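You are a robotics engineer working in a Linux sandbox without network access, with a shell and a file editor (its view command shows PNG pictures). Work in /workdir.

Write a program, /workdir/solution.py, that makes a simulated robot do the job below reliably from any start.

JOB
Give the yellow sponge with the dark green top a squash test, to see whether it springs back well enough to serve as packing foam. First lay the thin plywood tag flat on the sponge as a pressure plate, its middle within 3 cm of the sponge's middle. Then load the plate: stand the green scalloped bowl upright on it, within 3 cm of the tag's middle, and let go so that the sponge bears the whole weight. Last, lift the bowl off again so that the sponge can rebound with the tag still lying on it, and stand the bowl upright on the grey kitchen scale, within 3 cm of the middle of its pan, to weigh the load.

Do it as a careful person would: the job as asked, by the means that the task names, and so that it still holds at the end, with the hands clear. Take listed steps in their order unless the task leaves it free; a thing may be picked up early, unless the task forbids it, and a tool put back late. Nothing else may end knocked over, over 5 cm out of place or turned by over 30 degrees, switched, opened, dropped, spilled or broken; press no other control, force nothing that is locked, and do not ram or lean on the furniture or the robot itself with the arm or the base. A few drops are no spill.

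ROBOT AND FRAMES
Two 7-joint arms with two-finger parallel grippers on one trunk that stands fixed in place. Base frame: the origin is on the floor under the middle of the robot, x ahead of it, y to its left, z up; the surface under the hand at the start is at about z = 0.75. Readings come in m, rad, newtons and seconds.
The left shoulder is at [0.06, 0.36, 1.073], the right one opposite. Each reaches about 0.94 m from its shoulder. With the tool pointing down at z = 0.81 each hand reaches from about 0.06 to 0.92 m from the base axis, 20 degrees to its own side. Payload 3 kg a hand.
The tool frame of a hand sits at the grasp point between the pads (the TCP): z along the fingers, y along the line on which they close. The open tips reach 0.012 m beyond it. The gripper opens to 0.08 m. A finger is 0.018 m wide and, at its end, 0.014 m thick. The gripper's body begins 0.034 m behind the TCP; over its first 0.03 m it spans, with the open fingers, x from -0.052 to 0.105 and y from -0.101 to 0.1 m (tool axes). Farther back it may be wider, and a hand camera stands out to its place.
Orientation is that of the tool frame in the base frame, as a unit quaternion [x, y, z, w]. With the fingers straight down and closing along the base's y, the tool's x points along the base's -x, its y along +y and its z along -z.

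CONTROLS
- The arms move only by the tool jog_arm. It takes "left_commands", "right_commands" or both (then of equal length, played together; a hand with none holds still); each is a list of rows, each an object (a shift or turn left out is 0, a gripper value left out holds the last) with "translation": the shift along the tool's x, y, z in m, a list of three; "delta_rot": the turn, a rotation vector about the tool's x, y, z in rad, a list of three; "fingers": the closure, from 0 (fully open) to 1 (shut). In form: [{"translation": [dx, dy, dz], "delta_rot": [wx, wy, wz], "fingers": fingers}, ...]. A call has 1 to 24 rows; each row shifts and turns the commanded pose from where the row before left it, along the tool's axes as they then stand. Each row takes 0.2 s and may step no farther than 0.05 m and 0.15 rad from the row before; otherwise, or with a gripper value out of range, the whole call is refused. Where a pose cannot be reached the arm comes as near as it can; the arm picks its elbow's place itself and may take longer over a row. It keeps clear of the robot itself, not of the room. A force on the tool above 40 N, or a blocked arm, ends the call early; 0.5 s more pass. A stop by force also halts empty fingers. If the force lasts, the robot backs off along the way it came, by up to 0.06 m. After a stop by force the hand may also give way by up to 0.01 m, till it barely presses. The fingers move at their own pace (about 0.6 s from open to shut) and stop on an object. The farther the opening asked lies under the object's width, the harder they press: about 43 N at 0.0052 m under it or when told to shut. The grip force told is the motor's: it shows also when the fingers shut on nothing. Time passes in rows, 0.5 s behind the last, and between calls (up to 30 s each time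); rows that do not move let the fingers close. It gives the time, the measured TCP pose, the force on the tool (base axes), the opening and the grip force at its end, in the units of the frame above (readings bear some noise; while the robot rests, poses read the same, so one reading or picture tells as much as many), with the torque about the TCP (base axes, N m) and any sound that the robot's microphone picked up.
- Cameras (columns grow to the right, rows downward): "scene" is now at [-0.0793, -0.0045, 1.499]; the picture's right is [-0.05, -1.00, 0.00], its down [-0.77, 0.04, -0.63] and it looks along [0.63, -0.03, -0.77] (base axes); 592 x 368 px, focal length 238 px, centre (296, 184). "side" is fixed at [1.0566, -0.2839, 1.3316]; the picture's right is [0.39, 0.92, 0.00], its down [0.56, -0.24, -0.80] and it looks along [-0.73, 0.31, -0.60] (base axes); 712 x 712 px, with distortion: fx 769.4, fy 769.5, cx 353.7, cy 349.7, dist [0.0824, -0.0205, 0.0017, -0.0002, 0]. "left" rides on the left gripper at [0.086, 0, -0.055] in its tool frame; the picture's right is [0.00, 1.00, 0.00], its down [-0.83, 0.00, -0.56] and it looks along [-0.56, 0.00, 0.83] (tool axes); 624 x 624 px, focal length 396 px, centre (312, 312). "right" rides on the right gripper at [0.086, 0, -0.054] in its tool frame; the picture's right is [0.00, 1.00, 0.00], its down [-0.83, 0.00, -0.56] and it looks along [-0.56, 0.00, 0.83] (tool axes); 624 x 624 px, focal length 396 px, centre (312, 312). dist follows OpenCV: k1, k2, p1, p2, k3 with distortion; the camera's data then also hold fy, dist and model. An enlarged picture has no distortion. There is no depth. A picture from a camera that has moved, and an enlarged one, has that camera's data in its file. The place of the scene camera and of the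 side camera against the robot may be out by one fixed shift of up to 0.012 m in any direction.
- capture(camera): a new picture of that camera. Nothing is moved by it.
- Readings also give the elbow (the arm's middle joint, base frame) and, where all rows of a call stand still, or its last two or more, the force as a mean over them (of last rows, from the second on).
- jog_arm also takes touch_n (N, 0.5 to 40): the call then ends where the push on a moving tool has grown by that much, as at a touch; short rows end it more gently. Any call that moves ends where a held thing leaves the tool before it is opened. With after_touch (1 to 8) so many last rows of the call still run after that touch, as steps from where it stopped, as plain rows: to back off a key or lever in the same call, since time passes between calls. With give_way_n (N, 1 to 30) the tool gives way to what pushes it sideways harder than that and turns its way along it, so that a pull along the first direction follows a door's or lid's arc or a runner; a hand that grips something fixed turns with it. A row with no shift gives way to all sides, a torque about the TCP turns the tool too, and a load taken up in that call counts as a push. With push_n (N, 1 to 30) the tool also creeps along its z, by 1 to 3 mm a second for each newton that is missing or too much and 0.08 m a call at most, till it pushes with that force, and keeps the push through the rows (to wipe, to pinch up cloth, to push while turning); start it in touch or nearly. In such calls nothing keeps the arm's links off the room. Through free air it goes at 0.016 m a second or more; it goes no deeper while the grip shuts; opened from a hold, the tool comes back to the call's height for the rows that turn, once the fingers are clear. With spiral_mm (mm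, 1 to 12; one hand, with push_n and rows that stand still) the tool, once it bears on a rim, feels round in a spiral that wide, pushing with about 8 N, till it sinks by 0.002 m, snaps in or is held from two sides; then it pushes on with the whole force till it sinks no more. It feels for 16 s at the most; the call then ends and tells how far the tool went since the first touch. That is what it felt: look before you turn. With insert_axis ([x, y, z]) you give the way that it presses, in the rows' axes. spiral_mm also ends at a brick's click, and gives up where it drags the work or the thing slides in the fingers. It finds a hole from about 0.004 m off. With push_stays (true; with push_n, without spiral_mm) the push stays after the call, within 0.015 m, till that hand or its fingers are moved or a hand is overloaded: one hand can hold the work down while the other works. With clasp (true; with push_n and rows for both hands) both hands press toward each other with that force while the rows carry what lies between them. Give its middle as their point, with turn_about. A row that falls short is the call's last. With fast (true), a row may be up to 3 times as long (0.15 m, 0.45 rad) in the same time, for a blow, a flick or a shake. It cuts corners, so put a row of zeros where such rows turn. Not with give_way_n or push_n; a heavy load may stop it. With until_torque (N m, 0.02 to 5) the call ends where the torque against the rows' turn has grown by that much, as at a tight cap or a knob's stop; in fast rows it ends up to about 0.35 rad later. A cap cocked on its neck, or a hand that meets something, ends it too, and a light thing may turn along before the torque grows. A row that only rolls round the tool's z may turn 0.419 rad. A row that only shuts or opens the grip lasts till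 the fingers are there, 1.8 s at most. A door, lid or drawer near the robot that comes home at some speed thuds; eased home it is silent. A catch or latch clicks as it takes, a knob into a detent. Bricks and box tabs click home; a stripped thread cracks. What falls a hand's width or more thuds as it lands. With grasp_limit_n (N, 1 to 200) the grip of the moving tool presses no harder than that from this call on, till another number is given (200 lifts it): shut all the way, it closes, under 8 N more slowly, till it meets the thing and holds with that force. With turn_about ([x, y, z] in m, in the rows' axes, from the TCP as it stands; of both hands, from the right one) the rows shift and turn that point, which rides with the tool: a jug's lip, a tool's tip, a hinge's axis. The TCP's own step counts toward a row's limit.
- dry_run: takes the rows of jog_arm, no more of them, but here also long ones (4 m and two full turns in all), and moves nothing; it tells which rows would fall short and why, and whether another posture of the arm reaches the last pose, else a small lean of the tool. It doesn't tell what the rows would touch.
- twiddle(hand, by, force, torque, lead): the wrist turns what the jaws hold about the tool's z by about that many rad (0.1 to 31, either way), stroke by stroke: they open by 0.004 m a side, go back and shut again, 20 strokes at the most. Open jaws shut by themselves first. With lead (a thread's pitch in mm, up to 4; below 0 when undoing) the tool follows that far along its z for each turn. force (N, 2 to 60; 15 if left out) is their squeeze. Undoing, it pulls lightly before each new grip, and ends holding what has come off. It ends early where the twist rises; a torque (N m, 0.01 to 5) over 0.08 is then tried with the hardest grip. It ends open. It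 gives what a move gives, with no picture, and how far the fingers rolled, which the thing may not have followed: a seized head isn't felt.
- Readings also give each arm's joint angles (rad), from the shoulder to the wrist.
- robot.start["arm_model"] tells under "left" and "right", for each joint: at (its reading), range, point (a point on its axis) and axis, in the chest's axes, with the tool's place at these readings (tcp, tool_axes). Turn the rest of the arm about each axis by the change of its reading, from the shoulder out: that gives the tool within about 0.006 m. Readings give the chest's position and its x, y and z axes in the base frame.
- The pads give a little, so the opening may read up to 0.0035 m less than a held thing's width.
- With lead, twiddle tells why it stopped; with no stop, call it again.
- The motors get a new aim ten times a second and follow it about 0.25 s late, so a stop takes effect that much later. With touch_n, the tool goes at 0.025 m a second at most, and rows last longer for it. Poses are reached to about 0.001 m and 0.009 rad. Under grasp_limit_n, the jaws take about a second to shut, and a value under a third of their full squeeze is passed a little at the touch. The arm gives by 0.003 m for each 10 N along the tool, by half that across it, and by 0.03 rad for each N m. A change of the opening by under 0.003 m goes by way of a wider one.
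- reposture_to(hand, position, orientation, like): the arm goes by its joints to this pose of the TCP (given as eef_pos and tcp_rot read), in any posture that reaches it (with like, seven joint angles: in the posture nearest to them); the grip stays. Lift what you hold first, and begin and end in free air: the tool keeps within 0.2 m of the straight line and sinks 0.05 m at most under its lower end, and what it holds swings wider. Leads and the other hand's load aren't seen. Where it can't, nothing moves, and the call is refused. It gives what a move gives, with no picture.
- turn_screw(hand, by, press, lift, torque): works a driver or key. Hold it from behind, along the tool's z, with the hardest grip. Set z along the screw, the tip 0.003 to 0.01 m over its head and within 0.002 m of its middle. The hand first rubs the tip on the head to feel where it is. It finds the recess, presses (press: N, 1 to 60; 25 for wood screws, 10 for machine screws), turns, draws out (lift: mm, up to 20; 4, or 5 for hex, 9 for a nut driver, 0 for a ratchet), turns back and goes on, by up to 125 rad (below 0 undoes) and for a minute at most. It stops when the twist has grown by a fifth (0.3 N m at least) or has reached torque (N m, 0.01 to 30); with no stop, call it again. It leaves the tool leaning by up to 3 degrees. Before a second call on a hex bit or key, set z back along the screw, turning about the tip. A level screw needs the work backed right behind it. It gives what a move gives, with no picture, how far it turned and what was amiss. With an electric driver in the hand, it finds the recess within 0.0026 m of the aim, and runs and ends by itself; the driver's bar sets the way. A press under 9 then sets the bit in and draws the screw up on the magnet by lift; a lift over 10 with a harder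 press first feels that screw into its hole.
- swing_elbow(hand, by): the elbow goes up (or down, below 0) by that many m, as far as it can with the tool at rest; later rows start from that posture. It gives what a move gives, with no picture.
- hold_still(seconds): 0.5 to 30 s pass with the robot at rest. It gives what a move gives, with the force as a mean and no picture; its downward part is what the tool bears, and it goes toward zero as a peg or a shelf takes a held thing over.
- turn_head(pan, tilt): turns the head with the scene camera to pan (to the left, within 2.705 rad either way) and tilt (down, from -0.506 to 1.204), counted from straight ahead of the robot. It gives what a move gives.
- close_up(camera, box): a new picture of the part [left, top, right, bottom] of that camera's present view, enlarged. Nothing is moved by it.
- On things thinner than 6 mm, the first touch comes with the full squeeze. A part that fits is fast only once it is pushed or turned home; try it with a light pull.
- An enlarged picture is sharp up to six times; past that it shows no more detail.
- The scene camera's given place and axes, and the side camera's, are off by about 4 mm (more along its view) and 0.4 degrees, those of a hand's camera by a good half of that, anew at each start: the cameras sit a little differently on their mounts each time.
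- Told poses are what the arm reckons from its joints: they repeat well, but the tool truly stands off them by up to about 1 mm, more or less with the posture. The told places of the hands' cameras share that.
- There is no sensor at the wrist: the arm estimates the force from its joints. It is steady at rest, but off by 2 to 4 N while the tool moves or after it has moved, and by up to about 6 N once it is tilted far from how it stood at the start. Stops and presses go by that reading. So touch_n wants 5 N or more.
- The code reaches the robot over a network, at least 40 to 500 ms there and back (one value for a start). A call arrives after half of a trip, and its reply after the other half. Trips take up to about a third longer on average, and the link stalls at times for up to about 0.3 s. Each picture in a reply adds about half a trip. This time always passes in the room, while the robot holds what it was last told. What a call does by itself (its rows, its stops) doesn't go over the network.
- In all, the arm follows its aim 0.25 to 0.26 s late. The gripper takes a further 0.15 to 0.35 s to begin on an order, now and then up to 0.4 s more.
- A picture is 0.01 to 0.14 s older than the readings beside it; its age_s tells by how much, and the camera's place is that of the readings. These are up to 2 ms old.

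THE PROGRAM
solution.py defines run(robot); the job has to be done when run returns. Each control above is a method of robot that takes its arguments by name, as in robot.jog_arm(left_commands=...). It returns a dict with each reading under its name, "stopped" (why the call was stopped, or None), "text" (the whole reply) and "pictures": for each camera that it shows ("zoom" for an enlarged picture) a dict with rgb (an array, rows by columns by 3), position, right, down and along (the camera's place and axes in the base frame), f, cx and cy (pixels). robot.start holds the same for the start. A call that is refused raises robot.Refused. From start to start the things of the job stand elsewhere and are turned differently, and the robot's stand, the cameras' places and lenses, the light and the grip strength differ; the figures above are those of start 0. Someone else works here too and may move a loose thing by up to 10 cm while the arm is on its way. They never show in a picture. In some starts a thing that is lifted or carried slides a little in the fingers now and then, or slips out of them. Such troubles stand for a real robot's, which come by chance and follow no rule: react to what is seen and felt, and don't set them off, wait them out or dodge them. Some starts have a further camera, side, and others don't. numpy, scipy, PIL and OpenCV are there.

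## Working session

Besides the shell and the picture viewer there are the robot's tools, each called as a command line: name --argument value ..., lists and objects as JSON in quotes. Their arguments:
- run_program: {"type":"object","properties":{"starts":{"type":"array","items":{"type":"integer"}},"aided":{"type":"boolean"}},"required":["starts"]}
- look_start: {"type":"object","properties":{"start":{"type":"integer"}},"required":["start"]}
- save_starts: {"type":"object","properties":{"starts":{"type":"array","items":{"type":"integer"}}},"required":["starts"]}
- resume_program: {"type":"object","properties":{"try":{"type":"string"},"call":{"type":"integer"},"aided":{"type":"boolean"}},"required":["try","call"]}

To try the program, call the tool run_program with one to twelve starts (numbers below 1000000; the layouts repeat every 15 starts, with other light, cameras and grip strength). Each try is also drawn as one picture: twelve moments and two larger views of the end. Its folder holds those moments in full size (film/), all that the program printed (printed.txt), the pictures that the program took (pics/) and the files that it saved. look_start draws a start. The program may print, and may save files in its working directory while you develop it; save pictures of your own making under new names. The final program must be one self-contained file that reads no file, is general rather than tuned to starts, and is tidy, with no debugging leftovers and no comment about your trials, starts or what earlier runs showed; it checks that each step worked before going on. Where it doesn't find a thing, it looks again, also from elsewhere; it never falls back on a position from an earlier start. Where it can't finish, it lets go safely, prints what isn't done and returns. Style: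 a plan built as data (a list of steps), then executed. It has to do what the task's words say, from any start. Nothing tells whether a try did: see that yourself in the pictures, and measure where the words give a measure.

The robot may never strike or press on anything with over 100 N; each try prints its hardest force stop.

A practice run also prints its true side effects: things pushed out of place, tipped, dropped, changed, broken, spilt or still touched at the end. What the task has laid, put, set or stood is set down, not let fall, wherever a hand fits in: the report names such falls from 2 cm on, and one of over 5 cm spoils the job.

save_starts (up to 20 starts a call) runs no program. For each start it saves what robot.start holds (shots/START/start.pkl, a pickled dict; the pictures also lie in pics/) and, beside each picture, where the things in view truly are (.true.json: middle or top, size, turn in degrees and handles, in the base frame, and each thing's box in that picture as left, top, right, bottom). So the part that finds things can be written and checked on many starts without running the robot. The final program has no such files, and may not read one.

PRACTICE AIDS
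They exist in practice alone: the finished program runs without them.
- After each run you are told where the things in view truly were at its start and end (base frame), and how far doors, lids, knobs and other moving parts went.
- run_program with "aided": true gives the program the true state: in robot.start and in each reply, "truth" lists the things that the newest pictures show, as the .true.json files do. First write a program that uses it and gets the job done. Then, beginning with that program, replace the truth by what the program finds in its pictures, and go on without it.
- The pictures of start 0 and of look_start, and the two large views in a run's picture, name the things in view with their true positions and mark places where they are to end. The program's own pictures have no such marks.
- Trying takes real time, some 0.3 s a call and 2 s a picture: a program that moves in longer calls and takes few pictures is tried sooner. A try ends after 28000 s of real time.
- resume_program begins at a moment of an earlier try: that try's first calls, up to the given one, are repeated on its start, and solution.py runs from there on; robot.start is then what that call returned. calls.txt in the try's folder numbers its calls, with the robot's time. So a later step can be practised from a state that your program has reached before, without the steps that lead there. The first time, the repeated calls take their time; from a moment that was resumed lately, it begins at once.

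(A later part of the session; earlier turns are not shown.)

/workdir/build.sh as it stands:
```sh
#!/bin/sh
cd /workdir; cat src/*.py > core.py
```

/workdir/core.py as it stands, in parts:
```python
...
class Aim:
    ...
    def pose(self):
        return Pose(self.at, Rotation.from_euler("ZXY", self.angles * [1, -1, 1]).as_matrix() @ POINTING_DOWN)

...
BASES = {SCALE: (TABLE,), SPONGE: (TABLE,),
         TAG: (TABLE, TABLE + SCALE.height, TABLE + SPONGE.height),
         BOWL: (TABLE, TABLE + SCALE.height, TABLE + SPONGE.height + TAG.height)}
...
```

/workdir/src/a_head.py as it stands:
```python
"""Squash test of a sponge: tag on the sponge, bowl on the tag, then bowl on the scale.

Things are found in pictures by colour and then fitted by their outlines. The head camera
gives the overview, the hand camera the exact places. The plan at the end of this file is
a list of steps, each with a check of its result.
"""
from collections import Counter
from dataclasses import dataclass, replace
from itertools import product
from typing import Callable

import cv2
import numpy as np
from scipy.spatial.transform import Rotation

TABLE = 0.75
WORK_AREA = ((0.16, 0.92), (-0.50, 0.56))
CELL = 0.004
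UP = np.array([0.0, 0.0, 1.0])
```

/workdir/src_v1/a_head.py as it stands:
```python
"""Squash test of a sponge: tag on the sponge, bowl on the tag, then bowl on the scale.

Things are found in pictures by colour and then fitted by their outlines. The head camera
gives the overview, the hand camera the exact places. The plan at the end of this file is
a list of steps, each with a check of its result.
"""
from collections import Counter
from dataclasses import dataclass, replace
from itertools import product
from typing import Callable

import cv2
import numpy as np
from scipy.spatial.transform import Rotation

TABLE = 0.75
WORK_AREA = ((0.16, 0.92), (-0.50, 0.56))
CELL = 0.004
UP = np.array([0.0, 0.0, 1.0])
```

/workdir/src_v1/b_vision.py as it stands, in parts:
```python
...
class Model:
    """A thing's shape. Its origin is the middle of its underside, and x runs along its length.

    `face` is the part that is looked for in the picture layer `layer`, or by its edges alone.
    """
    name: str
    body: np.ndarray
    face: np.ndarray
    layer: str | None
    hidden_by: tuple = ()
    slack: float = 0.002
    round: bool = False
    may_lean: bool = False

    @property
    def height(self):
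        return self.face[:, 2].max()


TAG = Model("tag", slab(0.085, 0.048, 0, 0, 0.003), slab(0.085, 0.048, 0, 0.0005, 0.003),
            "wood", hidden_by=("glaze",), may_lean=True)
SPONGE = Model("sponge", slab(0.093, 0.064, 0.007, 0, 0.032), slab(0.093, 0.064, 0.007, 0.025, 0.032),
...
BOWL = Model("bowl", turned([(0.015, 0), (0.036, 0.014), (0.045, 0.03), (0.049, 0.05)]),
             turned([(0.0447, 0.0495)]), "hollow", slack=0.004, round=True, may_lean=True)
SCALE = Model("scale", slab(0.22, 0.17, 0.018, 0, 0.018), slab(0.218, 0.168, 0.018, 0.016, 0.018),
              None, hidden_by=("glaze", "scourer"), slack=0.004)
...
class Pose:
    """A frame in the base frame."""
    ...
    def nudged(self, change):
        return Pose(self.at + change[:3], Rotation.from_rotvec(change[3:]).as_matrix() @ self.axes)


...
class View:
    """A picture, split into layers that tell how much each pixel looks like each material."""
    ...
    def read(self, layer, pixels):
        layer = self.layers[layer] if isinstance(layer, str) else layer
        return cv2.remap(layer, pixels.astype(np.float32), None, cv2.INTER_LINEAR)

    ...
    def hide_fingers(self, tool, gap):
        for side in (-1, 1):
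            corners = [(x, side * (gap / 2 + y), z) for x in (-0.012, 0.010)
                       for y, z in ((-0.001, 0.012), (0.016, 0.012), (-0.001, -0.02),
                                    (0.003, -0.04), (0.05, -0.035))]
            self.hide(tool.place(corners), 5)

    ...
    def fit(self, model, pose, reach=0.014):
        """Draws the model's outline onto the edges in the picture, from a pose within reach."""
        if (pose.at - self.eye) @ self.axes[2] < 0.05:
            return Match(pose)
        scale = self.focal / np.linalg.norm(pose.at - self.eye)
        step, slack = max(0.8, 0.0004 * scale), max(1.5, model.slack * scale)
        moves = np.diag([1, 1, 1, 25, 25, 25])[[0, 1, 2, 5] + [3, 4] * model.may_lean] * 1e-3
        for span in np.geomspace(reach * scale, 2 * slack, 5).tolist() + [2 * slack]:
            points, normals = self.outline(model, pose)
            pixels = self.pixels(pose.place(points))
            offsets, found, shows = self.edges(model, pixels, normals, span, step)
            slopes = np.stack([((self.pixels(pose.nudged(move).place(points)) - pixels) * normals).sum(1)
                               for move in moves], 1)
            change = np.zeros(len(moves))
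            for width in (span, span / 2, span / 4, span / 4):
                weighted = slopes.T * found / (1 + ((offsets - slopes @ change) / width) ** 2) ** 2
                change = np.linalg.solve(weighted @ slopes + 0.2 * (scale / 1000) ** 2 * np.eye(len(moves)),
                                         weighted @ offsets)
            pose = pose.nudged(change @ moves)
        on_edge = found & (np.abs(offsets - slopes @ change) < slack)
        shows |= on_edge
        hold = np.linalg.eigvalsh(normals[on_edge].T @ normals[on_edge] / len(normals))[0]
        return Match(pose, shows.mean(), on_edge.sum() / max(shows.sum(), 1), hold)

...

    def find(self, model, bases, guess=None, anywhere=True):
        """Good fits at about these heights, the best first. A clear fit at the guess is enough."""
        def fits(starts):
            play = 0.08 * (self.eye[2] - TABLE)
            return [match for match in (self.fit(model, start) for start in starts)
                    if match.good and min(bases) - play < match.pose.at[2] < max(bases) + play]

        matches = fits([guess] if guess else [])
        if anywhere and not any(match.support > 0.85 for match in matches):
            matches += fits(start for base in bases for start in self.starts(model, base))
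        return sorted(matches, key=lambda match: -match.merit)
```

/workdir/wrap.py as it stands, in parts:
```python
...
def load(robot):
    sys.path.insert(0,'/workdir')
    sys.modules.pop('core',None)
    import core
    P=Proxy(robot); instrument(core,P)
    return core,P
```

run_program --starts '[4,10]' --aided true

```text
start 4: the program ran to its end; ended at 157 s after 322 calls; force stops 0; side effects: ply tag doesn't lie flat; picture: runs/014_start4/film.png
truly, at the start (base frame, m): plywood gift tag middle [0.468, -0.002, 0.751], turned 90.0 degrees; sponge middle [0.333, -0.056, 0.766]; green scalloped bowl middle [0.601, 0.213, 0.775], turned 102.0 degrees; kitchen scale pan top [0.568, -0.15, 0.768], turned -90.0 degrees; green bead strand middle [0.696, -0.182, 0.758]; green bead strand middle [0.707, -0.199, 0.756]; kitchen scale middle [0.55, -0.15, 0.759], turned -90.0 degrees; measuring jug middle [0.6, -0.39, 0.822], turned -70.0 degrees; peach bead strand middle [0.706, -0.102, 0.759]; peach bead strand middle [0.708, -0.091, 0.757]; peach bead strand middle [0.713, -0.085, 0.757]; peach bead strand middle [0.722, -0.08, 0.757]; kitchen scale tare button middle [0.464, -0.205, 0.769], slid to -0.0 (shut 0.0, open 0.002); tweezer arm middle [0.793, -0.091, 0.78], turned to -0.0 degrees (shut 0.0, open 8.0); jelly heart bead middle [0.761, -0.1, 0.756], turned 132.0 degrees; jelly heart bead middle [0.761, -0.093, 0.756], turned -161.0 degrees
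truly, at the end (base frame, m): plywood gift tag middle [0.373, -0.036, 0.769], turned 115.0 degrees; sponge middle [0.333, -0.056, 0.766]; green scalloped bowl middle [0.601, 0.213, 0.775], turned 102.0 degrees; kitchen scale pan top [0.568, -0.15, 0.768], turned -90.0 degrees; toggles drawer middle [0.339, -0.449, 0.884], slid to 0.0 (shut 0.0, open 0.11); glue remover spray trigger middle [0.294, -0.33, 0.93], turned to -0.0 degrees (shut 0.0, open 20.0); steel hoops drawer middle [0.339, -0.556, 0.884], slid to 0.0 (shut 0.0, open 0.11); wood beads drawer middle [0.339, -0.449, 0.828], slid to 0.0 (shut 0.0, open 0.11); jewellery box lid middle [0.355, 0.41, 0.806], turned to -0.0 degrees (shut 0.0, open 100.0); brass wire drawer middle [0.339, -0.556, 0.828], slid to 0.0 (shut 0.0, open 0.11); measuring jug middle [0.6, -0.39, 0.822], turned -70.0 degrees; glue remover spray middle [0.32, -0.315, 0.862], turned 30.0 degrees; findings chest middle [0.335, -0.61, 0.837], turned 90.0 degrees; repairs drawer middle [0.339, -0.449, 0.772], slid to 0.0 (shut 0.0, open 0.11); blue bead strand middle [0.531, 0.477, 0.76]; walnut jewellery box middle [0.355, 0.41, 0.775], turned 90.0 degrees
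truly, parts that move: kitchen scale tare button slides from 0 (shut) to 2 (open) mm: -0 at the start, -0 to -0 on the way, -0 at the end; tweezer arm turns from 0 (shut) to 8 (open) degrees: -0 at the start, -0 to -0 on the way, -0 at the end; toggles drawer slides from 0 (shut) to 110 (open) mm: 0 at the start, 0 to 0 on the way, 0 at the end; glue remover spray trigger turns from 0 (shut) to 20 (open) degrees: -0 at the start, -0 to -0 on the way, -0 at the end; wood beads drawer slides from 0 (shut) to 110 (open) mm: 0 at the start, 0 to 0 on the way, 0 at the end; jewellery box lid turns from 0 (shut) to 100 (open) degrees: -0 at the start, -0 to -0 on the way, -0 at the end; repairs drawer slides from 0 (shut) to 110 (open) mm: 0 at the start, 0 to 0 on the way, 0 at the end; steel hoops drawer slides from 0 (shut) to 110 (open) mm: 0 at the start, 0 to 0 on the way, 0 at the end
drops [['tag', 'sponge', 0.0, -0.04, 0.02], ['tag', 'sponge', 0.045, 0.03, 0.05], ['tag', 'sponge', 0.0, 0.045, 0.02]]
t=28 setback: the tag slipped out of the fingers
t=49 setback: the tag wasn't where it had been
t=70 setback: the tag wasn't where it had been
t=89 setback: the tag wasn't where it had been
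t=98 setback: the tag wasn't where it had been
t=113 setback: no arm reaches both the tag and its place
t=129 setback: the tag wasn't where it had been
t=138 setback: no arm reaches both the tag and its place
t=138 setback: no arm reaches both the tag and its place
t=138 setback: no arm reaches both the tag and its place
t=138 setback: no arm reaches both the tag and its place
t=138 setback: no arm reaches both the tag and its place
t=138 setback: no arm reaches both the tag and its place
t=138 setback: no arm reaches both the tag and its place
t=138 setback: no arm reaches both the tag and its place
t=138 setback: no arm reaches both the tag and its place
t=138 setback: no arm reaches both the tag and its place
t=138 setback: no arm reaches both the tag and its place
t=138 setback: no arm reaches both the tag and its place
t=138 setback: no arm reaches both the tag and its place
t=138 not done: lay the tag on the sponge; stand the bowl on the tag; let the sponge bear the bowl; stand the bowl on the scale; see that the tag still lies on the sponge

start 10: the program ran to its end; ended at 353 s after 201 calls; force stops 1, the hardest at 40 N; side effects: sponge was pushed out of place; picture: runs/014_start10/film.png
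truly, at the start (base frame, m): plywood gift tag middle [0.488, 0.076, 0.751], turned 90.0 degrees; sponge middle [0.466, -0.088, 0.766]; green scalloped bowl middle [0.665, 0.195, 0.775], turned 119.0 degrees; kitchen scale pan top [0.668, -0.1, 0.768], turned -90.0 degrees; glue remover spray trigger middle [0.394, -0.28, 0.93], turned to -0.0 degrees (shut 0.0, open 20.0); measuring jug middle [0.7, -0.34, 0.822], turned -70.0 degrees; toggles drawer middle [0.439, -0.399, 0.884], slid to 0.0 (shut 0.0, open 0.11); glue remover spray middle [0.42, -0.265, 0.862], turned 30.0 degrees; wood beads drawer middle [0.439, -0.399, 0.828], slid to 0.0 (shut 0.0, open 0.11); kitchen scale tare button middle [0.564, -0.155, 0.769], slid to -0.0 (shut 0.0, open 0.002); steel hoops drawer middle [0.439, -0.506, 0.884], slid to 0.0 (shut 0.0, open 0.11); pink bead strand middle [0.623, 0.382, 0.759]; repairs drawer middle [0.439, -0.399, 0.772], slid to 0.0 (shut 0.0, open 0.11); kitchen scale middle [0.65, -0.1, 0.759], turned -90.0 degrees; brass wire drawer middle [0.439, -0.506, 0.828], slid to 0.0 (shut 0.0, open 0.11); beaded wire bangle middle [0.48, 0.29, 0.753], turned 90.0 degrees
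truly, at the end (base frame, m): plywood gift tag middle [0.408, -0.116, 0.784], turned 67.0 degrees; sponge middle [0.41, -0.115, 0.766]; green scalloped bowl middle [0.668, -0.1, 0.793], turned 120.0 degrees; kitchen scale pan top [0.668, -0.1, 0.768], turned -90.0 degrees; toggles drawer middle [0.439, -0.399, 0.884], slid to 0.0 (shut 0.0, open 0.11); steel hoops drawer middle [0.439, -0.506, 0.884], slid to 0.0 (shut 0.0, open 0.11); glue remover spray trigger middle [0.394, -0.28, 0.93], turned to -0.0 degrees (shut 0.0, open 20.0); wood beads drawer middle [0.439, -0.399, 0.828], slid to 0.0 (shut 0.0, open 0.11); brass wire drawer middle [0.439, -0.506, 0.828], slid to 0.0 (shut 0.0, open 0.11); findings chest middle [0.435, -0.56, 0.837], turned 90.0 degrees; jewellery box lid middle [0.455, 0.46, 0.806], turned to -0.0 degrees (shut 0.0, open 100.0); glue remover spray middle [0.42, -0.265, 0.862], turned 30.0 degrees; repairs drawer middle [0.439, -0.399, 0.772], slid to 0.0 (shut 0.0, open 0.11); tags drawer middle [0.439, -0.506, 0.772], slid to 0.0 (shut 0.0, open 0.11); walnut jewellery box middle [0.455, 0.46, 0.775], turned 90.0 degrees; beaded wire bangle middle [0.48, 0.29, 0.753], turned 90.0 degrees
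truly, parts that move: glue remover spray trigger turns from 0 (shut) to 20 (open) degrees: -0 at the start, -0 to -0 on the way, -0 at the end; toggles drawer slides from 0 (shut) to 110 (open) mm: 0 at the start, 0 to 0 on the way, 0 at the end; wood beads drawer slides from 0 (shut) to 110 (open) mm: 0 at the start, 0 to 0 on the way, 0 at the end; kitchen scale tare button slides from 0 (shut) to 2 (open) mm: -0 at the start, -0 to -0 on the way, -0 at the end; steel hoops drawer slides from 0 (shut) to 110 (open) mm: 0 at the start, 0 to 0 on the way, 0 at the end; repairs drawer slides from 0 (shut) to 110 (open) mm: 0 at the start, 0 to 0 on the way, 0 at the end; brass wire drawer slides from 0 (shut) to 110 (open) mm: 0 at the start, 0 to 0 on the way, 0 at the end; jewellery box lid turns from 0 (shut) to 100 (open) degrees: -0 at the start, -0 to -0 on the way, -0 at the end
drops [['tag', 'sponge', 0.05, 0.0, 0.05], ['tag', 'sponge', 0.0, 0.038, 0.03], ['tag', 'sponge', -0.06, 0.01, 0.04]]
t=38 setback: the tag slipped out of the fingers
t=41 slide
t=61 slide
t=84 slide
t=105 slide
t=154 setback: the tag slipped out of the fingers
t=158 slide
t=164 setback: the tag has moved
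t=171 slide
t=195 slide
t=244 setback: the tag slipped out of the fingers
t=281 setback: the bowl has moved
```

```bash
cd /workdir && cat > lg.sh <<'E'
#!/bin/bash
# lg.sh run from to [width] ; filters a dev log
awk -v a=$2 -v b=$3 '{ if ($2 ~ /^t=/) n=$1; if (n>=a && n<=b) print }' runs/$1/log.txt | grep -v -e dry_run -e "see scale" -e capture | sed -E 's/ [a-z_\/]*\/([a-z_]+\/[a-z_]+) / \1 /; s/cpu=[0-9.]+ //; s/jog_arm //; s/STOP:.*(changed|limit|left the tool).*/STOP \1/; s/ +/ /g; s/([^0-9])0\.([0-9])/\1.\2/g; s/gap=//; s/t= ?[0-9.]+ //' | sed -E "s/\|${5:-bowl}[^|]*//" | cut -c1-${4:-170}
E
./lg.sh 014_start10 20 60 | grep -v -e "choose" -e "travel/move" -e "draw_back" -e "slide_tag/move" | head -44; echo; ./lg.sh 014_start4 20 50 | grep -e see -e "##" | head -14
```

```text
 20 transfer/move l[.5165, -.0604, .8745] yaw=-158 .0602 Fz=1.0 | tag [.518, -.061, .78] 22.0 15 |onge [.466, -.088, .766] 
 21 transfer/set_gap l[.5164, -.0615, .8752] yaw=-158 .0000 Fz=.9 | tag [.518, -.061, .78] 22.0 15 |onge [.466, -.088, .766] 
## setback: the tag slipped out of the fingers
 see sponge True [.4653, -.0877, .75] yaw 22 tilt 0 err .8
 see tag True [.5155, -.0613, .7773] yaw -158 tilt 15 err 2.5
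## slide
 see tag True [.5221, -.0598, .782] yaw -158 tilt 0 err 4.3
 31 land/feel l[.5506, -.0475, .7874] yaw=172 .0000 Fz=2.8 | tag [.518, -.062, .777] 22.0 11 |onge [.456, -.091, .766] STOP changed
 32 approach/slide_tag l[.5515, .0333, .7728] yaw=172 .0000 Fz=1.0 | tag [.521, -.011, .762] 16.0 21 |onge [.419, -.083, .766] 
 see tag True [.5193, -.0126, .7581] yaw 16 tilt 19 err 2.3
## slide
 see tag True [.5216, -.0148, .7594] yaw 16 tilt 19 err 3.8
 42 land/feel l[.5021, .0036, .7739] yaw=-104 .0000 Fz=1.7 | tag [.521, -.011, .762] 16.0 21 |onge [.419, -.083, .766] STOP changed
 43 approach/slide_tag l[.4627, .0717, .7629] yaw=-104 .0000 Fz=6.6 | tag [.52, -.008, .762] 16.0 25 |onge [.419, -.083, .766] 
 see tag True [.5184, -.01, .7569] yaw 16 tilt 22 err 2.6
## slide
 see tag True [.5203, -.0123, .7585] yaw 16 tilt 24 err 4.3
 54 land/feel l[.5135, .0086, .7737] yaw=-105 .0000 Fz=2.8 | tag [.52, -.008, .762] 16.0 26 |onge [.419, -.083, .766] STOP changed
 55 approach/slide_tag l[.5129, .0876, .7626] yaw=-105 .0000 Fz=7.1 | tag [.52, -.004, .751] 22.0 0 |onge [.419, -.083, .766] 
 see tag True [.5194, -.0036, .75] yaw 22 tilt 0 err .8
## slide

## setback: the tag slipped out of the fingers
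 see tag False
 see tag False
 see tag False
 see bowl True [.6007, .2124, .75] yaw 8 tilt 0 err .6
 see sponge True [.3341, -.0602, .75] yaw 115 tilt 0 err 4.3
 see tag False
 see tag False
 see sponge True [.3232, -.0588, .75] yaw 115 tilt 0 err 10.1 BIG
 see tag True [.3643, -.0407, .75] yaw -65 tilt 0 err 9.9 BIG
 see bowl True [.6027, .2124, .75] yaw 11 tilt 0 err 1.8
## setback: the tag wasn't where it had been
 see tag False
 see tag False
```

```bash
cd /workdir && grep -h "capture" runs/014_start4/log.txt | sed -n 4,14p | cut -c1-175; python3 - <<'E'
import pickle,glob,cv2,numpy as np
fs=sorted(glob.glob('runs/014_start4/*.pkl'))
ims=[]
for f in fs:
    d=pickle.load(open(f,'rb'))
    if 'left' in d['pictures'] and 'approach' in d['where'] and 'search' not in d['where'] and int(f[-7:-4])>20: ims.append(d['pictures']['left']['rgb']); print(f)
    if len(ims)==2: break
cv2.imwrite('v/a.png',np.hstack(ims)[:,:,::-1])
E
```

```text
 25 t=  31.3 cpu=0.00 capture transfer/approach/look l[0.3723, -0.0383, 0.8927] yaw=-66 gap=0.0726 Fz=-1.0 | tag [0.373, -0.036, 0.769] 115.0 50 |bowl [0.601, 0.213, 0.775] 10
 28 t=  37.1 cpu=0.00 capture transfer/approach/search/overview l[0.4587, 0.44, 1.1314] yaw=0 gap=0.0726 Fz=-0.1 | tag [0.373, -0.036, 0.769] 115.0 50 |bowl [0.601, 0.213, 0.7
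 31 t=  40.6 cpu=0.00 capture transfer/approach/search/look l[0.4999, 0.1493, 1.0399] yaw=-0 gap=0.0800 Fz=1.2 | tag [0.373, -0.036, 0.769] 115.0 50 |bowl [0.601, 0.213, 0.775
 33 t=  43.5 cpu=0.00 capture transfer/approach/search/look l[0.5006, -0.12, 1.0391] yaw=-34 gap=0.0800 Fz=-1.2 | tag [0.373, -0.036, 0.769] 115.0 50 |bowl [0.601, 0.213, 0.77
 35 t=  46.6 cpu=0.00 capture transfer/approach/search/look l[0.3793, 0.0004, 1.0393] yaw=-92 gap=0.0800 Fz=-0.4 | tag [0.373, -0.036, 0.769] 115.0 50 |bowl [0.601, 0.213, 0.7
 37 t=  49.4 cpu=0.00 capture transfer/approach/search/look l[0.6213, 0.0506, 1.0402] yaw=-91 gap=0.0800 Fz=-0.6 | tag [0.373, -0.036, 0.769] 115.0 50 |bowl [0.601, 0.213, 0.7
 40 t=  53.1 cpu=0.00 capture transfer/approach/look l[0.363, -0.0412, 0.8929] yaw=-65 gap=0.0720 Fz=0.5 | tag [0.373, -0.036, 0.769] 115.0 50 |bowl [0.601, 0.213, 0.775] 102.
 43 t=  59.6 cpu=0.00 capture transfer/approach/search/overview l[0.4605, 0.44, 1.1288] yaw=0 gap=0.0720 Fz=-0.3 | tag [0.373, -0.036, 0.769] 115.0 50 |bowl [0.601, 0.213, 0.7
 46 t=  63.7 cpu=0.00 capture transfer/approach/search/look l[0.4992, 0.1505, 1.041] yaw=-0 gap=0.0800 Fz=0.8 | tag [0.373, -0.036, 0.769] 115.0 50 |bowl [0.601, 0.213, 0.775]
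 48 t=  66.6 cpu=0.00 capture transfer/approach/search/look l[0.4994, -0.1204, 1.0393] yaw=-34 gap=0.0800 Fz=1.9 | tag [0.373, -0.036, 0.769] 115.0 50 |bowl [0.601, 0.213, 0.7
 50 t=  69.7 cpu=0.00 capture transfer/approach/search/look l[0.3803, 0.0006, 1.0403] yaw=-92 gap=0.0800 Fz=-1.0 | tag [0.373, -0.036, 0.769] 115.0 50 |bowl [0.601, 0.213, 0.7
runs/014_start4/025.pkl
runs/014_start4/040.pkl
```

View /workdir/v/a.png

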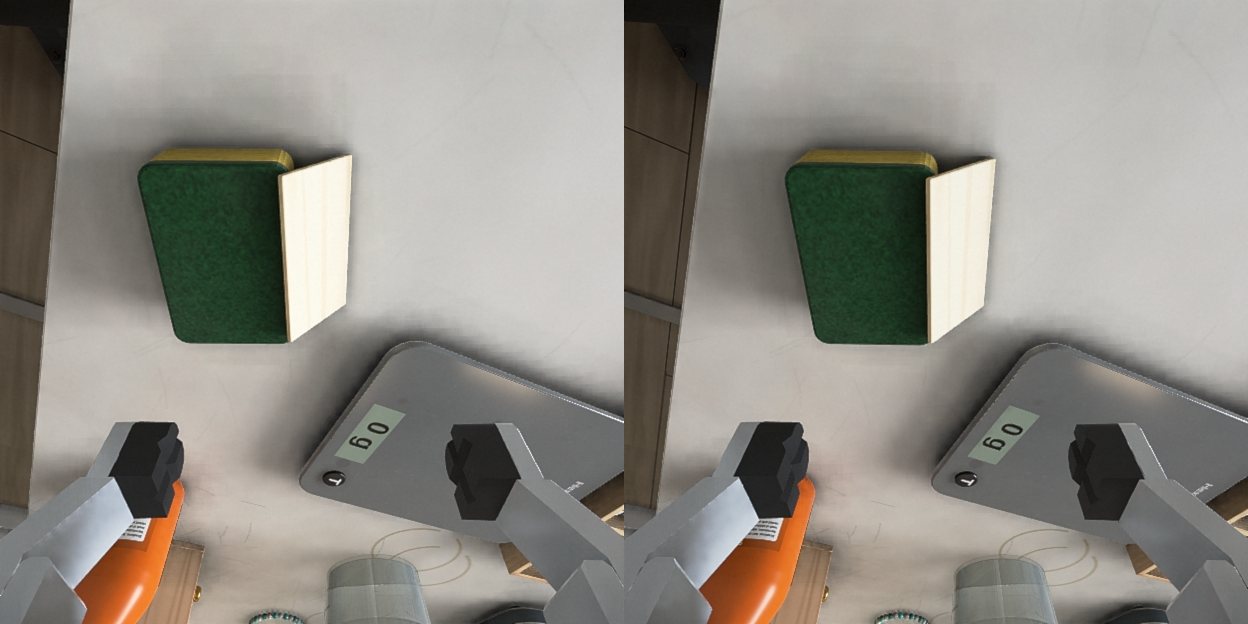

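```bash
cd /workdir && grep -B1 "see tag True" runs/014_start4/log.txt | tail -9 | cut -c1-130; python3 - <<'E'
s=open('src/b_vision.py').read() if False else None
import glob
f=[p for p in glob.glob('src/*.py') if 'def find(self' in open(p).read()][0]
s=open(f).read()
old=s[s.index('        matches = fits([guess] if guess else [])'):s.index('        return sorted(matches, key=lambda match: -match.merit)')]
new='''        def settled():
            return not anywhere or any(match.support > 0.85 for match in matches)

        matches = fits([guess] if guess else [])
        if not settled():
            starts = [start for base in bases for start in self.starts(model, base)]
            matches += fits(starts)
            if not settled():
                matches += fits(start.nudged(np.r_[0, 0, 0, start.axes[:, :2] @ lean])
                                for start in starts for lean in model.leans)
'''
s=s.replace(old,new)
s=s.replace("[3, 4] * model.may_lean]","([3, 4] if model.leans else [])]")
open(f,'w').write(s)
s=open('src/a_head.py').read()
s=s.replace("    may_lean: bool = False\n","    leans: tuple = ()\n")
s=s.replace('''in the picture layer `layer`, or by its edges alone.
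''','''in the picture layer `layer`, or by its edges alone.
    `leans` are typical turns about x and y of a thing that has come to rest against another.
''')
s=s.replace('''hidden_by=("glaze",), may_lean=True)''','''hidden_by=("glaze",), leans=((0.8, 0), (-0.8, 0), (0, 0.55), (0, -0.55)))''')
s=s.replace('''"hollow", slack=0.004, round=True, may_lean=True)''','''"hollow", slack=0.004, round=True,
             leans=((0.5, 0), (-0.5, 0), (0, 0.5), (0, -0.5)))''')
open('src/a_head.py','w').write(s)
E
./build.sh; cat > tl.py <<'E'
import pickle,glob,sys,time,numpy as np,core,re
from scipy.spatial.transform import Rotation as Ro
run,name,lo,hi=sys.argv[1],sys.argv[2],int(sys.argv[3]),int(sys.argv[4])
M=getattr(core,name)
for f in sorted(glob.glob(f'runs/{run}/*.pkl')):
    n=int(f[-7:-4])
    if not lo<=n<=hi: continue
    d=pickle.load(open(f,'rb')); k=list(d['pictures'])[0]
    if k=='scene': continue
    v=core.View(d['pictures'][k]); l=d['last']
    if k in('left','right'): v.hide_fingers(core.Pose(np.array(l[k+'_eef_pos']),Ro.from_quat(l[k+'_tcp_rot']).as_matrix()),l[k+'_finger_gap'])
    t=time.time(); ms=v.find(M,core.BASES[M]); 
    print(n,k,'%.1fs'%(time.time()-t),' | '.join('%s t%.0f v%.2f s%.2f'%(m.pose.at.round(3).tolist(),np.degrees(m.pose.tilt),m.in_view,m.support) for m in ms[:2]))
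E
python3 tl.py 014_start4 TAG 24 75
```

```text
--
      see scale True [0.5503, -0.1502, 0.75] yaw 0 tilt 0 err 0.3
      see tag True [0.7676, -0.1881, 0.782] yaw 1 tilt 0 err 422.9 BIG
--
      see scale True [0.549, -0.1486, 0.75] yaw -0 tilt 0 err 1.7
      see tag True [0.742, -0.096, 0.75] yaw -0 tilt 0 err 373.8 BIG
--
113 t= 132.7 cpu=0.00 capture transfer/approach/look r[0.7182, -0.0969, 0.8945] yaw=-0 gap=0.0720 Fz=-0.6 | tag [0.373, -0.036, 0.
      see tag True [0.8111, -0.1762, 0.7947] yaw -10 tilt 17 err 460.0 BIGTraceback (most recent call last):
  File "/workdir/tl.py", line 12, in <module>
    t=time.time(); ms=v.find(M,core.BASES[M]);
                      ~~~~~~^^^^^^^^^^^^^^^^^
  File "/workdir/core.py", line 322, in find
    matches += fits(starts)
               ~~~~^^^^^^^^
  File "/workdir/core.py", line 313, in fits
    return [match for match in (self.fit(model, start) for start in starts)
                               ^^^^^^^^^^^^^^^^^^^^^^^^^^^^^^^^^^^^^^^^^^^^
  File "/workdir/core.py", line 313, in <genexpr>
    return [match for match in (self.fit(model, start) for start in starts)
                                ~~~~~~~~^^^^^^^^^^^^^^
  File "/workdir/core.py", line 274, in fit
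    moves = np.diag([1, 1, 1, 25, 25, 25])[[0, 1, 2, 5] + ([3, 4] if model.leans else [])] * 1e-3
                                                                     ^^^^^^^^^^^
AttributeError: 'Model' object has no attribute 'leans'
```

```bash
cd /workdir && ls && wc -l src/*.py && grep -n "may_lean\|leans" src/*.py && cat src/a_head.py src/b_vision.py
```

```text
__pycache__
build.sh
core.py
cs.py
cs2.py
cs3.py
data.py
dev_solution.py
devlib.py
drop_solution.py
dropn.txt
drops.json
ev.py
lg.sh
mont.py
pics
rect_view.py
rough.py
runs
shots
slides.py
solution.py
src
src_v1
start0
summ.py
t3.py
t4.py
t5.py
t6.py
tl.py
tv.py
v
v1.py
v2.py
vl.py
vz.py
wrap.py
   20 src/a_head.py
  307 src/b_vision.py
   95 src/c_room.py
  149 src/d_arm.py
  507 src/e_job.py
 1078 total
src/b_vision.py:31:    may_lean: bool = False
src/b_vision.py:39:            "wood", hidden_by=("glaze",), may_lean=True)
src/b_vision.py:43:             turned([(0.0447, 0.0495)]), "hollow", slack=0.004, round=True, may_lean=True)
src/b_vision.py:254:        moves = np.diag([1, 1, 1, 25, 25, 25])[[0, 1, 2, 5] + ([3, 4] if model.leans else [])] * 1e-3
src/b_vision.py:305:                                for start in starts for lean in model.leans)
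src/d_arm.py:91:        """Grows as the wrist twists, leans or nears the other arm, and where the arm fell short before."""
src/e_job.py:224:        """Whether the tag leans, or lies on the table with too little room for the hand."""
src/e_job.py:254:        """Slides the tag under the shut fingertips: by its middle, or by its low edge where it leans."""
"""Squash test of a sponge: tag on the sponge, bowl on the tag, then bowl on the scale.

Things are found in pictures by colour and then fitted by their outlines. The head camera
gives the overview, the hand camera the exact places. The plan at the end of this file is
a list of steps, each with a check of its result.
"""
from collections import Counter
from dataclasses import dataclass, replace
from itertools import product
from typing import Callable

import cv2
import numpy as np
from scipy.spatial.transform import Rotation

TABLE = 0.75
WORK_AREA = ((0.16, 0.92), (-0.50, 0.56))
CELL = 0.004
UP = np.array([0.0, 0.0, 1.0])


# ---------------------------------------------------------------- shapes of the things

def slab(length, width, corner, bottom, top):
    """Edge points of a plate with rounded corners."""
    angles = np.radians([quarter * 90 + part for quarter in range(4) for part in (1, 30, 60, 89)])
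    rays = np.stack([np.cos(angles), np.sin(angles)], 1)
    ring = np.sign(rays) * (np.array([length, width]) / 2 - corner) + corner * rays
    return np.vstack([np.c_[ring, np.full(len(ring), z)] for z in (bottom, top)])


def turned(profile):
    """Surface points of a round body, given as pairs of radius and height."""
    angles = np.linspace(0, 2 * np.pi, 36, endpoint=False)
    return np.array([[r * np.cos(a), r * np.sin(a), z] for r, z in profile for a in angles])


@dataclass(frozen=True, eq=False)
class Model:
    """A thing's shape. Its origin is the middle of its underside, and x runs along its length.

    `face` is the part that is looked for in the picture layer `layer`, or by its edges alone.
    """
    name: str
    body: np.ndarray
    face: np.ndarray
    layer: str | None
    hidden_by: tuple = ()
    slack: float = 0.002
    round: bool = False
    may_lean: bool = False

    @property
    def height(self):
        return self.face[:, 2].max()


TAG = Model("tag", slab(0.085, 0.048, 0, 0, 0.003), slab(0.085, 0.048, 0, 0.0005, 0.003),
            "wood", hidden_by=("glaze",), may_lean=True)
SPONGE = Model("sponge", slab(0.093, 0.064, 0.007, 0, 0.032), slab(0.093, 0.064, 0.007, 0.025, 0.032),
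               "scourer", hidden_by=("wood", "glaze"))
BOWL = Model("bowl", turned([(0.015, 0), (0.036, 0.014), (0.045, 0.03), (0.049, 0.05)]),
             turned([(0.0447, 0.0495)]), "hollow", slack=0.004, round=True, may_lean=True)
SCALE = Model("scale", slab(0.22, 0.17, 0.018, 0, 0.018), slab(0.218, 0.168, 0.018, 0.016, 0.018),
              None, hidden_by=("glaze", "scourer"), slack=0.004)
DISPLAY = Model("display", *[slab(0.024, 0.060, 0, 0.0179, 0.018)] * 2, "display")
DISPLAY_TO_MIDDLE = 0.086
MIDDLE_TO_PAN = 0.018


@dataclass(frozen=True, eq=False)
class Pose:
    """A frame in the base frame."""
    at: np.ndarray
    axes: np.ndarray

    @staticmethod
    def level(x, y, z, yaw=0.0):
        return Pose(np.array([x, y, z], float), Rotation.from_euler("z", yaw).as_matrix())

    @property
    def yaw(self):
        return np.arctan2(self.axes[1, 0], self.axes[0, 0])

    @property
    def tilt(self):
        return np.arccos(np.clip(self.axes[2, 2], -1, 1))

    def place(self, points):
        return self.at + np.asarray(points) @ self.axes.T

    def nudged(self, change):
        return Pose(self.at + change[:3], Rotation.from_rotvec(change[3:]).as_matrix() @ self.axes)


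def apart(a, b):
    """Level distance between two points."""
    return float(np.hypot(a[0] - b[0], a[1] - b[1]))


def ramp(value, low, high):
    return np.clip((value - low) / (high - low), 0, 1)


def without_specks(layer):
    filled = cv2.morphologyEx(layer, cv2.MORPH_CLOSE, np.ones((3, 3), np.uint8))
    return cv2.morphologyEx(filled, cv2.MORPH_OPEN, np.ones((5, 5), np.uint8))


GRID = np.stack(np.meshgrid(*(np.arange(*span, CELL) for span in WORK_AREA), indexing="ij"), -1)


def grid_at(height):
    return np.dstack([GRID, np.full(GRID.shape[:2], height)])


# ---------------------------------------------------------------- pictures

@dataclass
class Match:
    """A fitted pose, the share of its outline in view, and the share of that on an edge.

    `hold` is small where the edges found all run one way and so leave the pose open.
    """
    pose: Pose
    in_view: float = 0.0
    support: float = 0.0
    hold: float = 0.0

    @property
    def good(self):
        return (self.in_view >= 0.22 and self.hold >= 0.05
                and self.support >= (0.7 if self.pose.tilt < 0.3 else 0.85))

    @property
    def merit(self):
        return self.support + 0.4 * self.in_view - 0.2 * self.pose.tilt


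class View:
    """A picture, split into layers that tell how much each pixel looks like each material."""

    def __init__(self, picture):
        self.eye = np.array(picture["position"])
        self.axes = np.array([picture[key] for key in ("right", "down", "along")])
        self.focal = picture["f"]
        self.centre = np.array([picture["cx"], picture["cy"]])
        colour = cv2.GaussianBlur(picture["rgb"].astype(np.float32), (0, 0), 0.9)
        red, green, blue = cv2.split(self.against_table(colour))
        greenness, yellowness, light = green - red, green - blue, (red + green + blue) / 3
        glare = ramp(np.minimum(colour[..., 0], colour[..., 1]), 240, 248)
        wood = (ramp(yellowness - greenness, 0.04, 0.13) * ramp(yellowness, 0.62, 0.5)
                * np.maximum(ramp(greenness, 0.03, -0.01), glare) * ramp(light, -0.75, -0.5))
        glaze = np.maximum(ramp(greenness, 0.04, 0.10) * ramp(light, -0.05, -0.25), ramp(light, -1.3, -1.7))
        scourer = ramp(greenness, 0.2, 0.35) * ramp(yellowness, 0.23, 0.32)
        self.layers = {
            "wood": without_specks(wood),
            "scourer": scourer,
            "glaze": without_specks(glaze * ramp(yellowness, 0.35, 0.27)),
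            "hollow": without_specks(np.maximum(ramp(greenness, 0.16, 0.3), ramp(light, -1.1, -1.5))
                                     * ramp(yellowness - 0.5 * greenness, 0.11, 0.06)),
            "display": (ramp(greenness + yellowness, 0.05, 0.12) * ramp(greenness, 0.0, 0.04)
                        * ramp(light, -1.1, -0.7)),
            "colour": colour,
            "light": light,
            "tint": np.hypot(greenness, yellowness) * (1 - glare),
            "seen": np.ones_like(light),
        }

    @staticmethod
    def against_table(colour):
        """Logarithms of the colours, with the highlights spread out and the pale table as zero."""
        value = np.minimum(colour, 252.5) / 255
        value = np.minimum(value, 0.8) + 0.2 * np.arctanh(ramp(value, 0.8, 1.0))
        logs = np.log(value + 0.015)
        some = logs[::6, ::6].reshape(-1, 3)
        some = some[some.mean(1) >= np.percentile(some.mean(1), 35)]
        plain = (np.ptp(some, axis=1) < 0.3) & (some.max(1) < 0.05)
        pale = some[plain] if plain.sum() > 50 else some
        white = np.median(pale - pale.mean(1, keepdims=True), 0) + np.percentile(pale.mean(1), 70)
        return (logs - white).astype(np.float32)

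    def pixels(self, points):
        local = (points - self.eye) @ self.axes.T
        return self.centre + self.focal * local[..., :2] / np.maximum(local[..., 2:], 1e-3)

    def read(self, layer, pixels):
        layer = self.layers[layer] if isinstance(layer, str) else layer
        return cv2.remap(layer, pixels.astype(np.float32), None, cv2.INTER_LINEAR)

    def hide(self, points, margin):
        """Marks what lies behind the body with these corner points as not seen."""
        hull = cv2.convexHull(np.clip(self.pixels(points), -5000, 5000).astype(np.int32))
        cv2.fillConvexPoly(self.layers["seen"], hull, 0)
        cv2.polylines(self.layers["seen"], [hull], True, 0, 2 * margin)

    def hide_fingers(self, tool, gap):
        for side in (-1, 1):
            corners = [(x, side * (gap / 2 + y), z) for x in (-0.012, 0.010)
                       for y, z in ((-0.001, 0.012), (0.016, 0.012), (-0.001, -0.02),
                                    (0.003, -0.04), (0.05, -0.035))]
            self.hide(tool.place(corners), 5)

    def covered(self, model, pixels):
        """How far something else keeps these pixels from showing the thing."""
        return np.max([1 - self.read("seen", pixels)]
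                      + [self.read(layer, pixels) for layer in model.hidden_by], 0)

    def scan(self, model, base, count=3):
        """The likeliest level poses at this height: its colour inside the outline, none around."""
        pixels = self.pixels(grid_at(base + model.height))
        own = self.read(model.layer, pixels) * self.read("seen", pixels)
        other = np.clip(1 - own - self.covered(model, pixels), 0, 1)
        half = int(np.abs(model.face).max() * 1.3 / CELL) + 5
        turns = [0.0] if model.round else np.radians(np.arange(0, 180, 15))
        scores = []
        for yaw in turns:
            corners = Pose.level(0, 0, 0, yaw).place(model.face)[:, 1::-1] / CELL + half
            inside = np.zeros((2 * half + 1,) * 2, np.float32)
            cv2.fillConvexPoly(inside, cv2.convexHull((corners * 16).astype(np.int32)), 1, shift=4)
            ring = cv2.dilate(inside, np.ones((7, 7), np.uint8)) - inside
            scores.append(cv2.filter2D(own, -1, inside / inside.sum() - ring / ring.sum())
                          - cv2.filter2D(other, -1, 0.5 * inside / inside.sum()))
        best, turn = np.max(scores, 0), np.argmax(scores, 0)
        poses = []
        for _ in range(count):
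            cell = np.unravel_index(best.argmax(), best.shape)
            if best[cell] < 0.05:
                break
            poses.append(Pose.level(*GRID[cell], base, turns[turn[cell]]))
            best[np.linalg.norm(GRID - GRID[cell], axis=2) < 0.04] = 0
        return poses

    def outline(self, model, pose, count=80):
        """Evenly spread points of the model's outline, and their outward normals in the picture."""
        order = cv2.convexHull(self.pixels(pose.place(model.face)).astype(np.float32),
                               returnPoints=False)[:, 0]
        loop = model.face[np.r_[order, order[0]]]
        way = np.r_[0, np.cumsum(np.linalg.norm(np.diff(loop, axis=0), axis=1))]
        stops = (np.arange(count) + 0.5) / count * way[-1]
        side = np.searchsorted(way, stops) - 1
        along = np.diff(self.pixels(pose.place(loop)), axis=0)[side]
        normals = along[:, ::-1] * [1, -1] / (np.linalg.norm(along, axis=1, keepdims=True) + 1e-9)
        return np.stack([np.interp(stops, way, part) for part in loop.T], 1), normals

    def edges(self, model, pixels, normals, reach, step):
        """For each outline point: the offset of its edge, whether it has one, whether it shows."""
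        half = round(reach / step)
        offsets = np.arange(-half - 5, half + 6) * step
        lines = pixels[:, None] + normals[:, None] * offsets[:, None]
        colours, seen = self.read("colour", lines), self.read("seen", lines) > 0.99
        covered = self.covered(model, lines) > 0.5
        contrast = np.linalg.norm(colours[:, 6:-4] - colours[:, 4:-6], axis=2)
        if model.layer:
            own = self.read(model.layer, lines)
            border = np.maximum(own[:, :-10], own[:, 2:-8]) - np.minimum(own[:, 8:-2], own[:, 10:])
            strength = ramp(border, 0.1, 0.6) * contrast / (contrast + 8)
        else:
            gradual = np.linalg.norm(colours[:, 10:] - colours[:, :-10], axis=2) / 5
            strength = ramp(contrast - gradual, 2, 14) * np.linspace(1, 0.45, contrast.shape[1])
        strength *= seen[:, :-10] & seen[:, 10:] & ~covered[:, 9:-1]
        offsets = offsets[5:-5]
        peak = np.argmax(strength * (1 - 0.3 * np.abs(offsets) / reach), 1)
        near = (contrast ** 2 + 1e-3) * (np.abs(offsets - offsets[peak, None]) < 2.5 * step)
        found = strength[np.arange(len(peak)), peak] > 0.25
        return near @ offsets / near.sum(1), found, seen[:, half] & ~covered[:, half + 9]

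    def fit(self, model, pose, reach=0.014):
        """Draws the model's outline onto the edges in the picture, from a pose within reach."""
        if (pose.at - self.eye) @ self.axes[2] < 0.05:
            return Match(pose)
        scale = self.focal / np.linalg.norm(pose.at - self.eye)
        step, slack = max(0.8, 0.0004 * scale), max(1.5, model.slack * scale)
        moves = np.diag([1, 1, 1, 25, 25, 25])[[0, 1, 2, 5] + ([3, 4] if model.leans else [])] * 1e-3
        for span in np.geomspace(reach * scale, 2 * slack, 5).tolist() + [2 * slack]:
            points, normals = self.outline(model, pose)
            pixels = self.pixels(pose.place(points))
            offsets, found, shows = self.edges(model, pixels, normals, span, step)
            slopes = np.stack([((self.pixels(pose.nudged(move).place(points)) - pixels) * normals).sum(1)
                               for move in moves], 1)
            change = np.zeros(len(moves))
            for width in (span, span / 2, span / 4, span / 4):
                weighted = slopes.T * found / (1 + ((offsets - slopes @ change) / width) ** 2) ** 2
                change = np.linalg.solve(weighted @ slopes + 0.2 * (scale / 1000) ** 2 * np.eye(len(moves)),
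                                         weighted @ offsets)
            pose = pose.nudged(change @ moves)
        on_edge = found & (np.abs(offsets - slopes @ change) < slack)
        shows |= on_edge
        hold = np.linalg.eigvalsh(normals[on_edge].T @ normals[on_edge] / len(normals))[0]
        return Match(pose, shows.mean(), on_edge.sum() / max(shows.sum(), 1), hold)

    def settle(self, model, pose, base):
        """The level pose at this height that looks the same as the fitted one, but for its size."""
        ray = pose.place([0, 0, model.height]) - self.eye
        x, y, _ = self.eye + ray * (base + model.height - self.eye[2]) / ray[2]
        return Pose.level(x, y, base, pose.yaw)

    def starts(self, model, base):
        if model is not SCALE:
            return self.scan(model, base)
        poses = []
        for display in self.scan(DISPLAY, base, 4):
            display = self.settle(DISPLAY, self.fit(DISPLAY, display, reach=0.006).pose, base)
            for yaw in display.yaw + np.radians([-5, 0, 5, 175, 180, 185]):
                facing = Pose.level(*display.at, yaw)
                poses.append(replace(facing, at=facing.place([DISPLAY_TO_MIDDLE, 0, 0])))
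        return poses

    def find(self, model, bases, guess=None, anywhere=True):
        """Good fits at about these heights, the best first. A clear fit at the guess is enough."""
        def fits(starts):
            play = 0.08 * (self.eye[2] - TABLE)
            return [match for match in (self.fit(model, start) for start in starts)
                    if match.good and min(bases) - play < match.pose.at[2] < max(bases) + play]

        def settled():
            return not anywhere or any(match.support > 0.85 for match in matches)

        matches = fits([guess] if guess else [])
        if not settled():
            starts = [start for base in bases for start in self.starts(model, base)]
            matches += fits(starts)
            if not settled():
                matches += fits(start.nudged(np.r_[0, 0, 0, start.axes[:, :2] @ lean])
                                for start in starts for lean in model.leans)
        return sorted(matches, key=lambda match: -match.merit)
```

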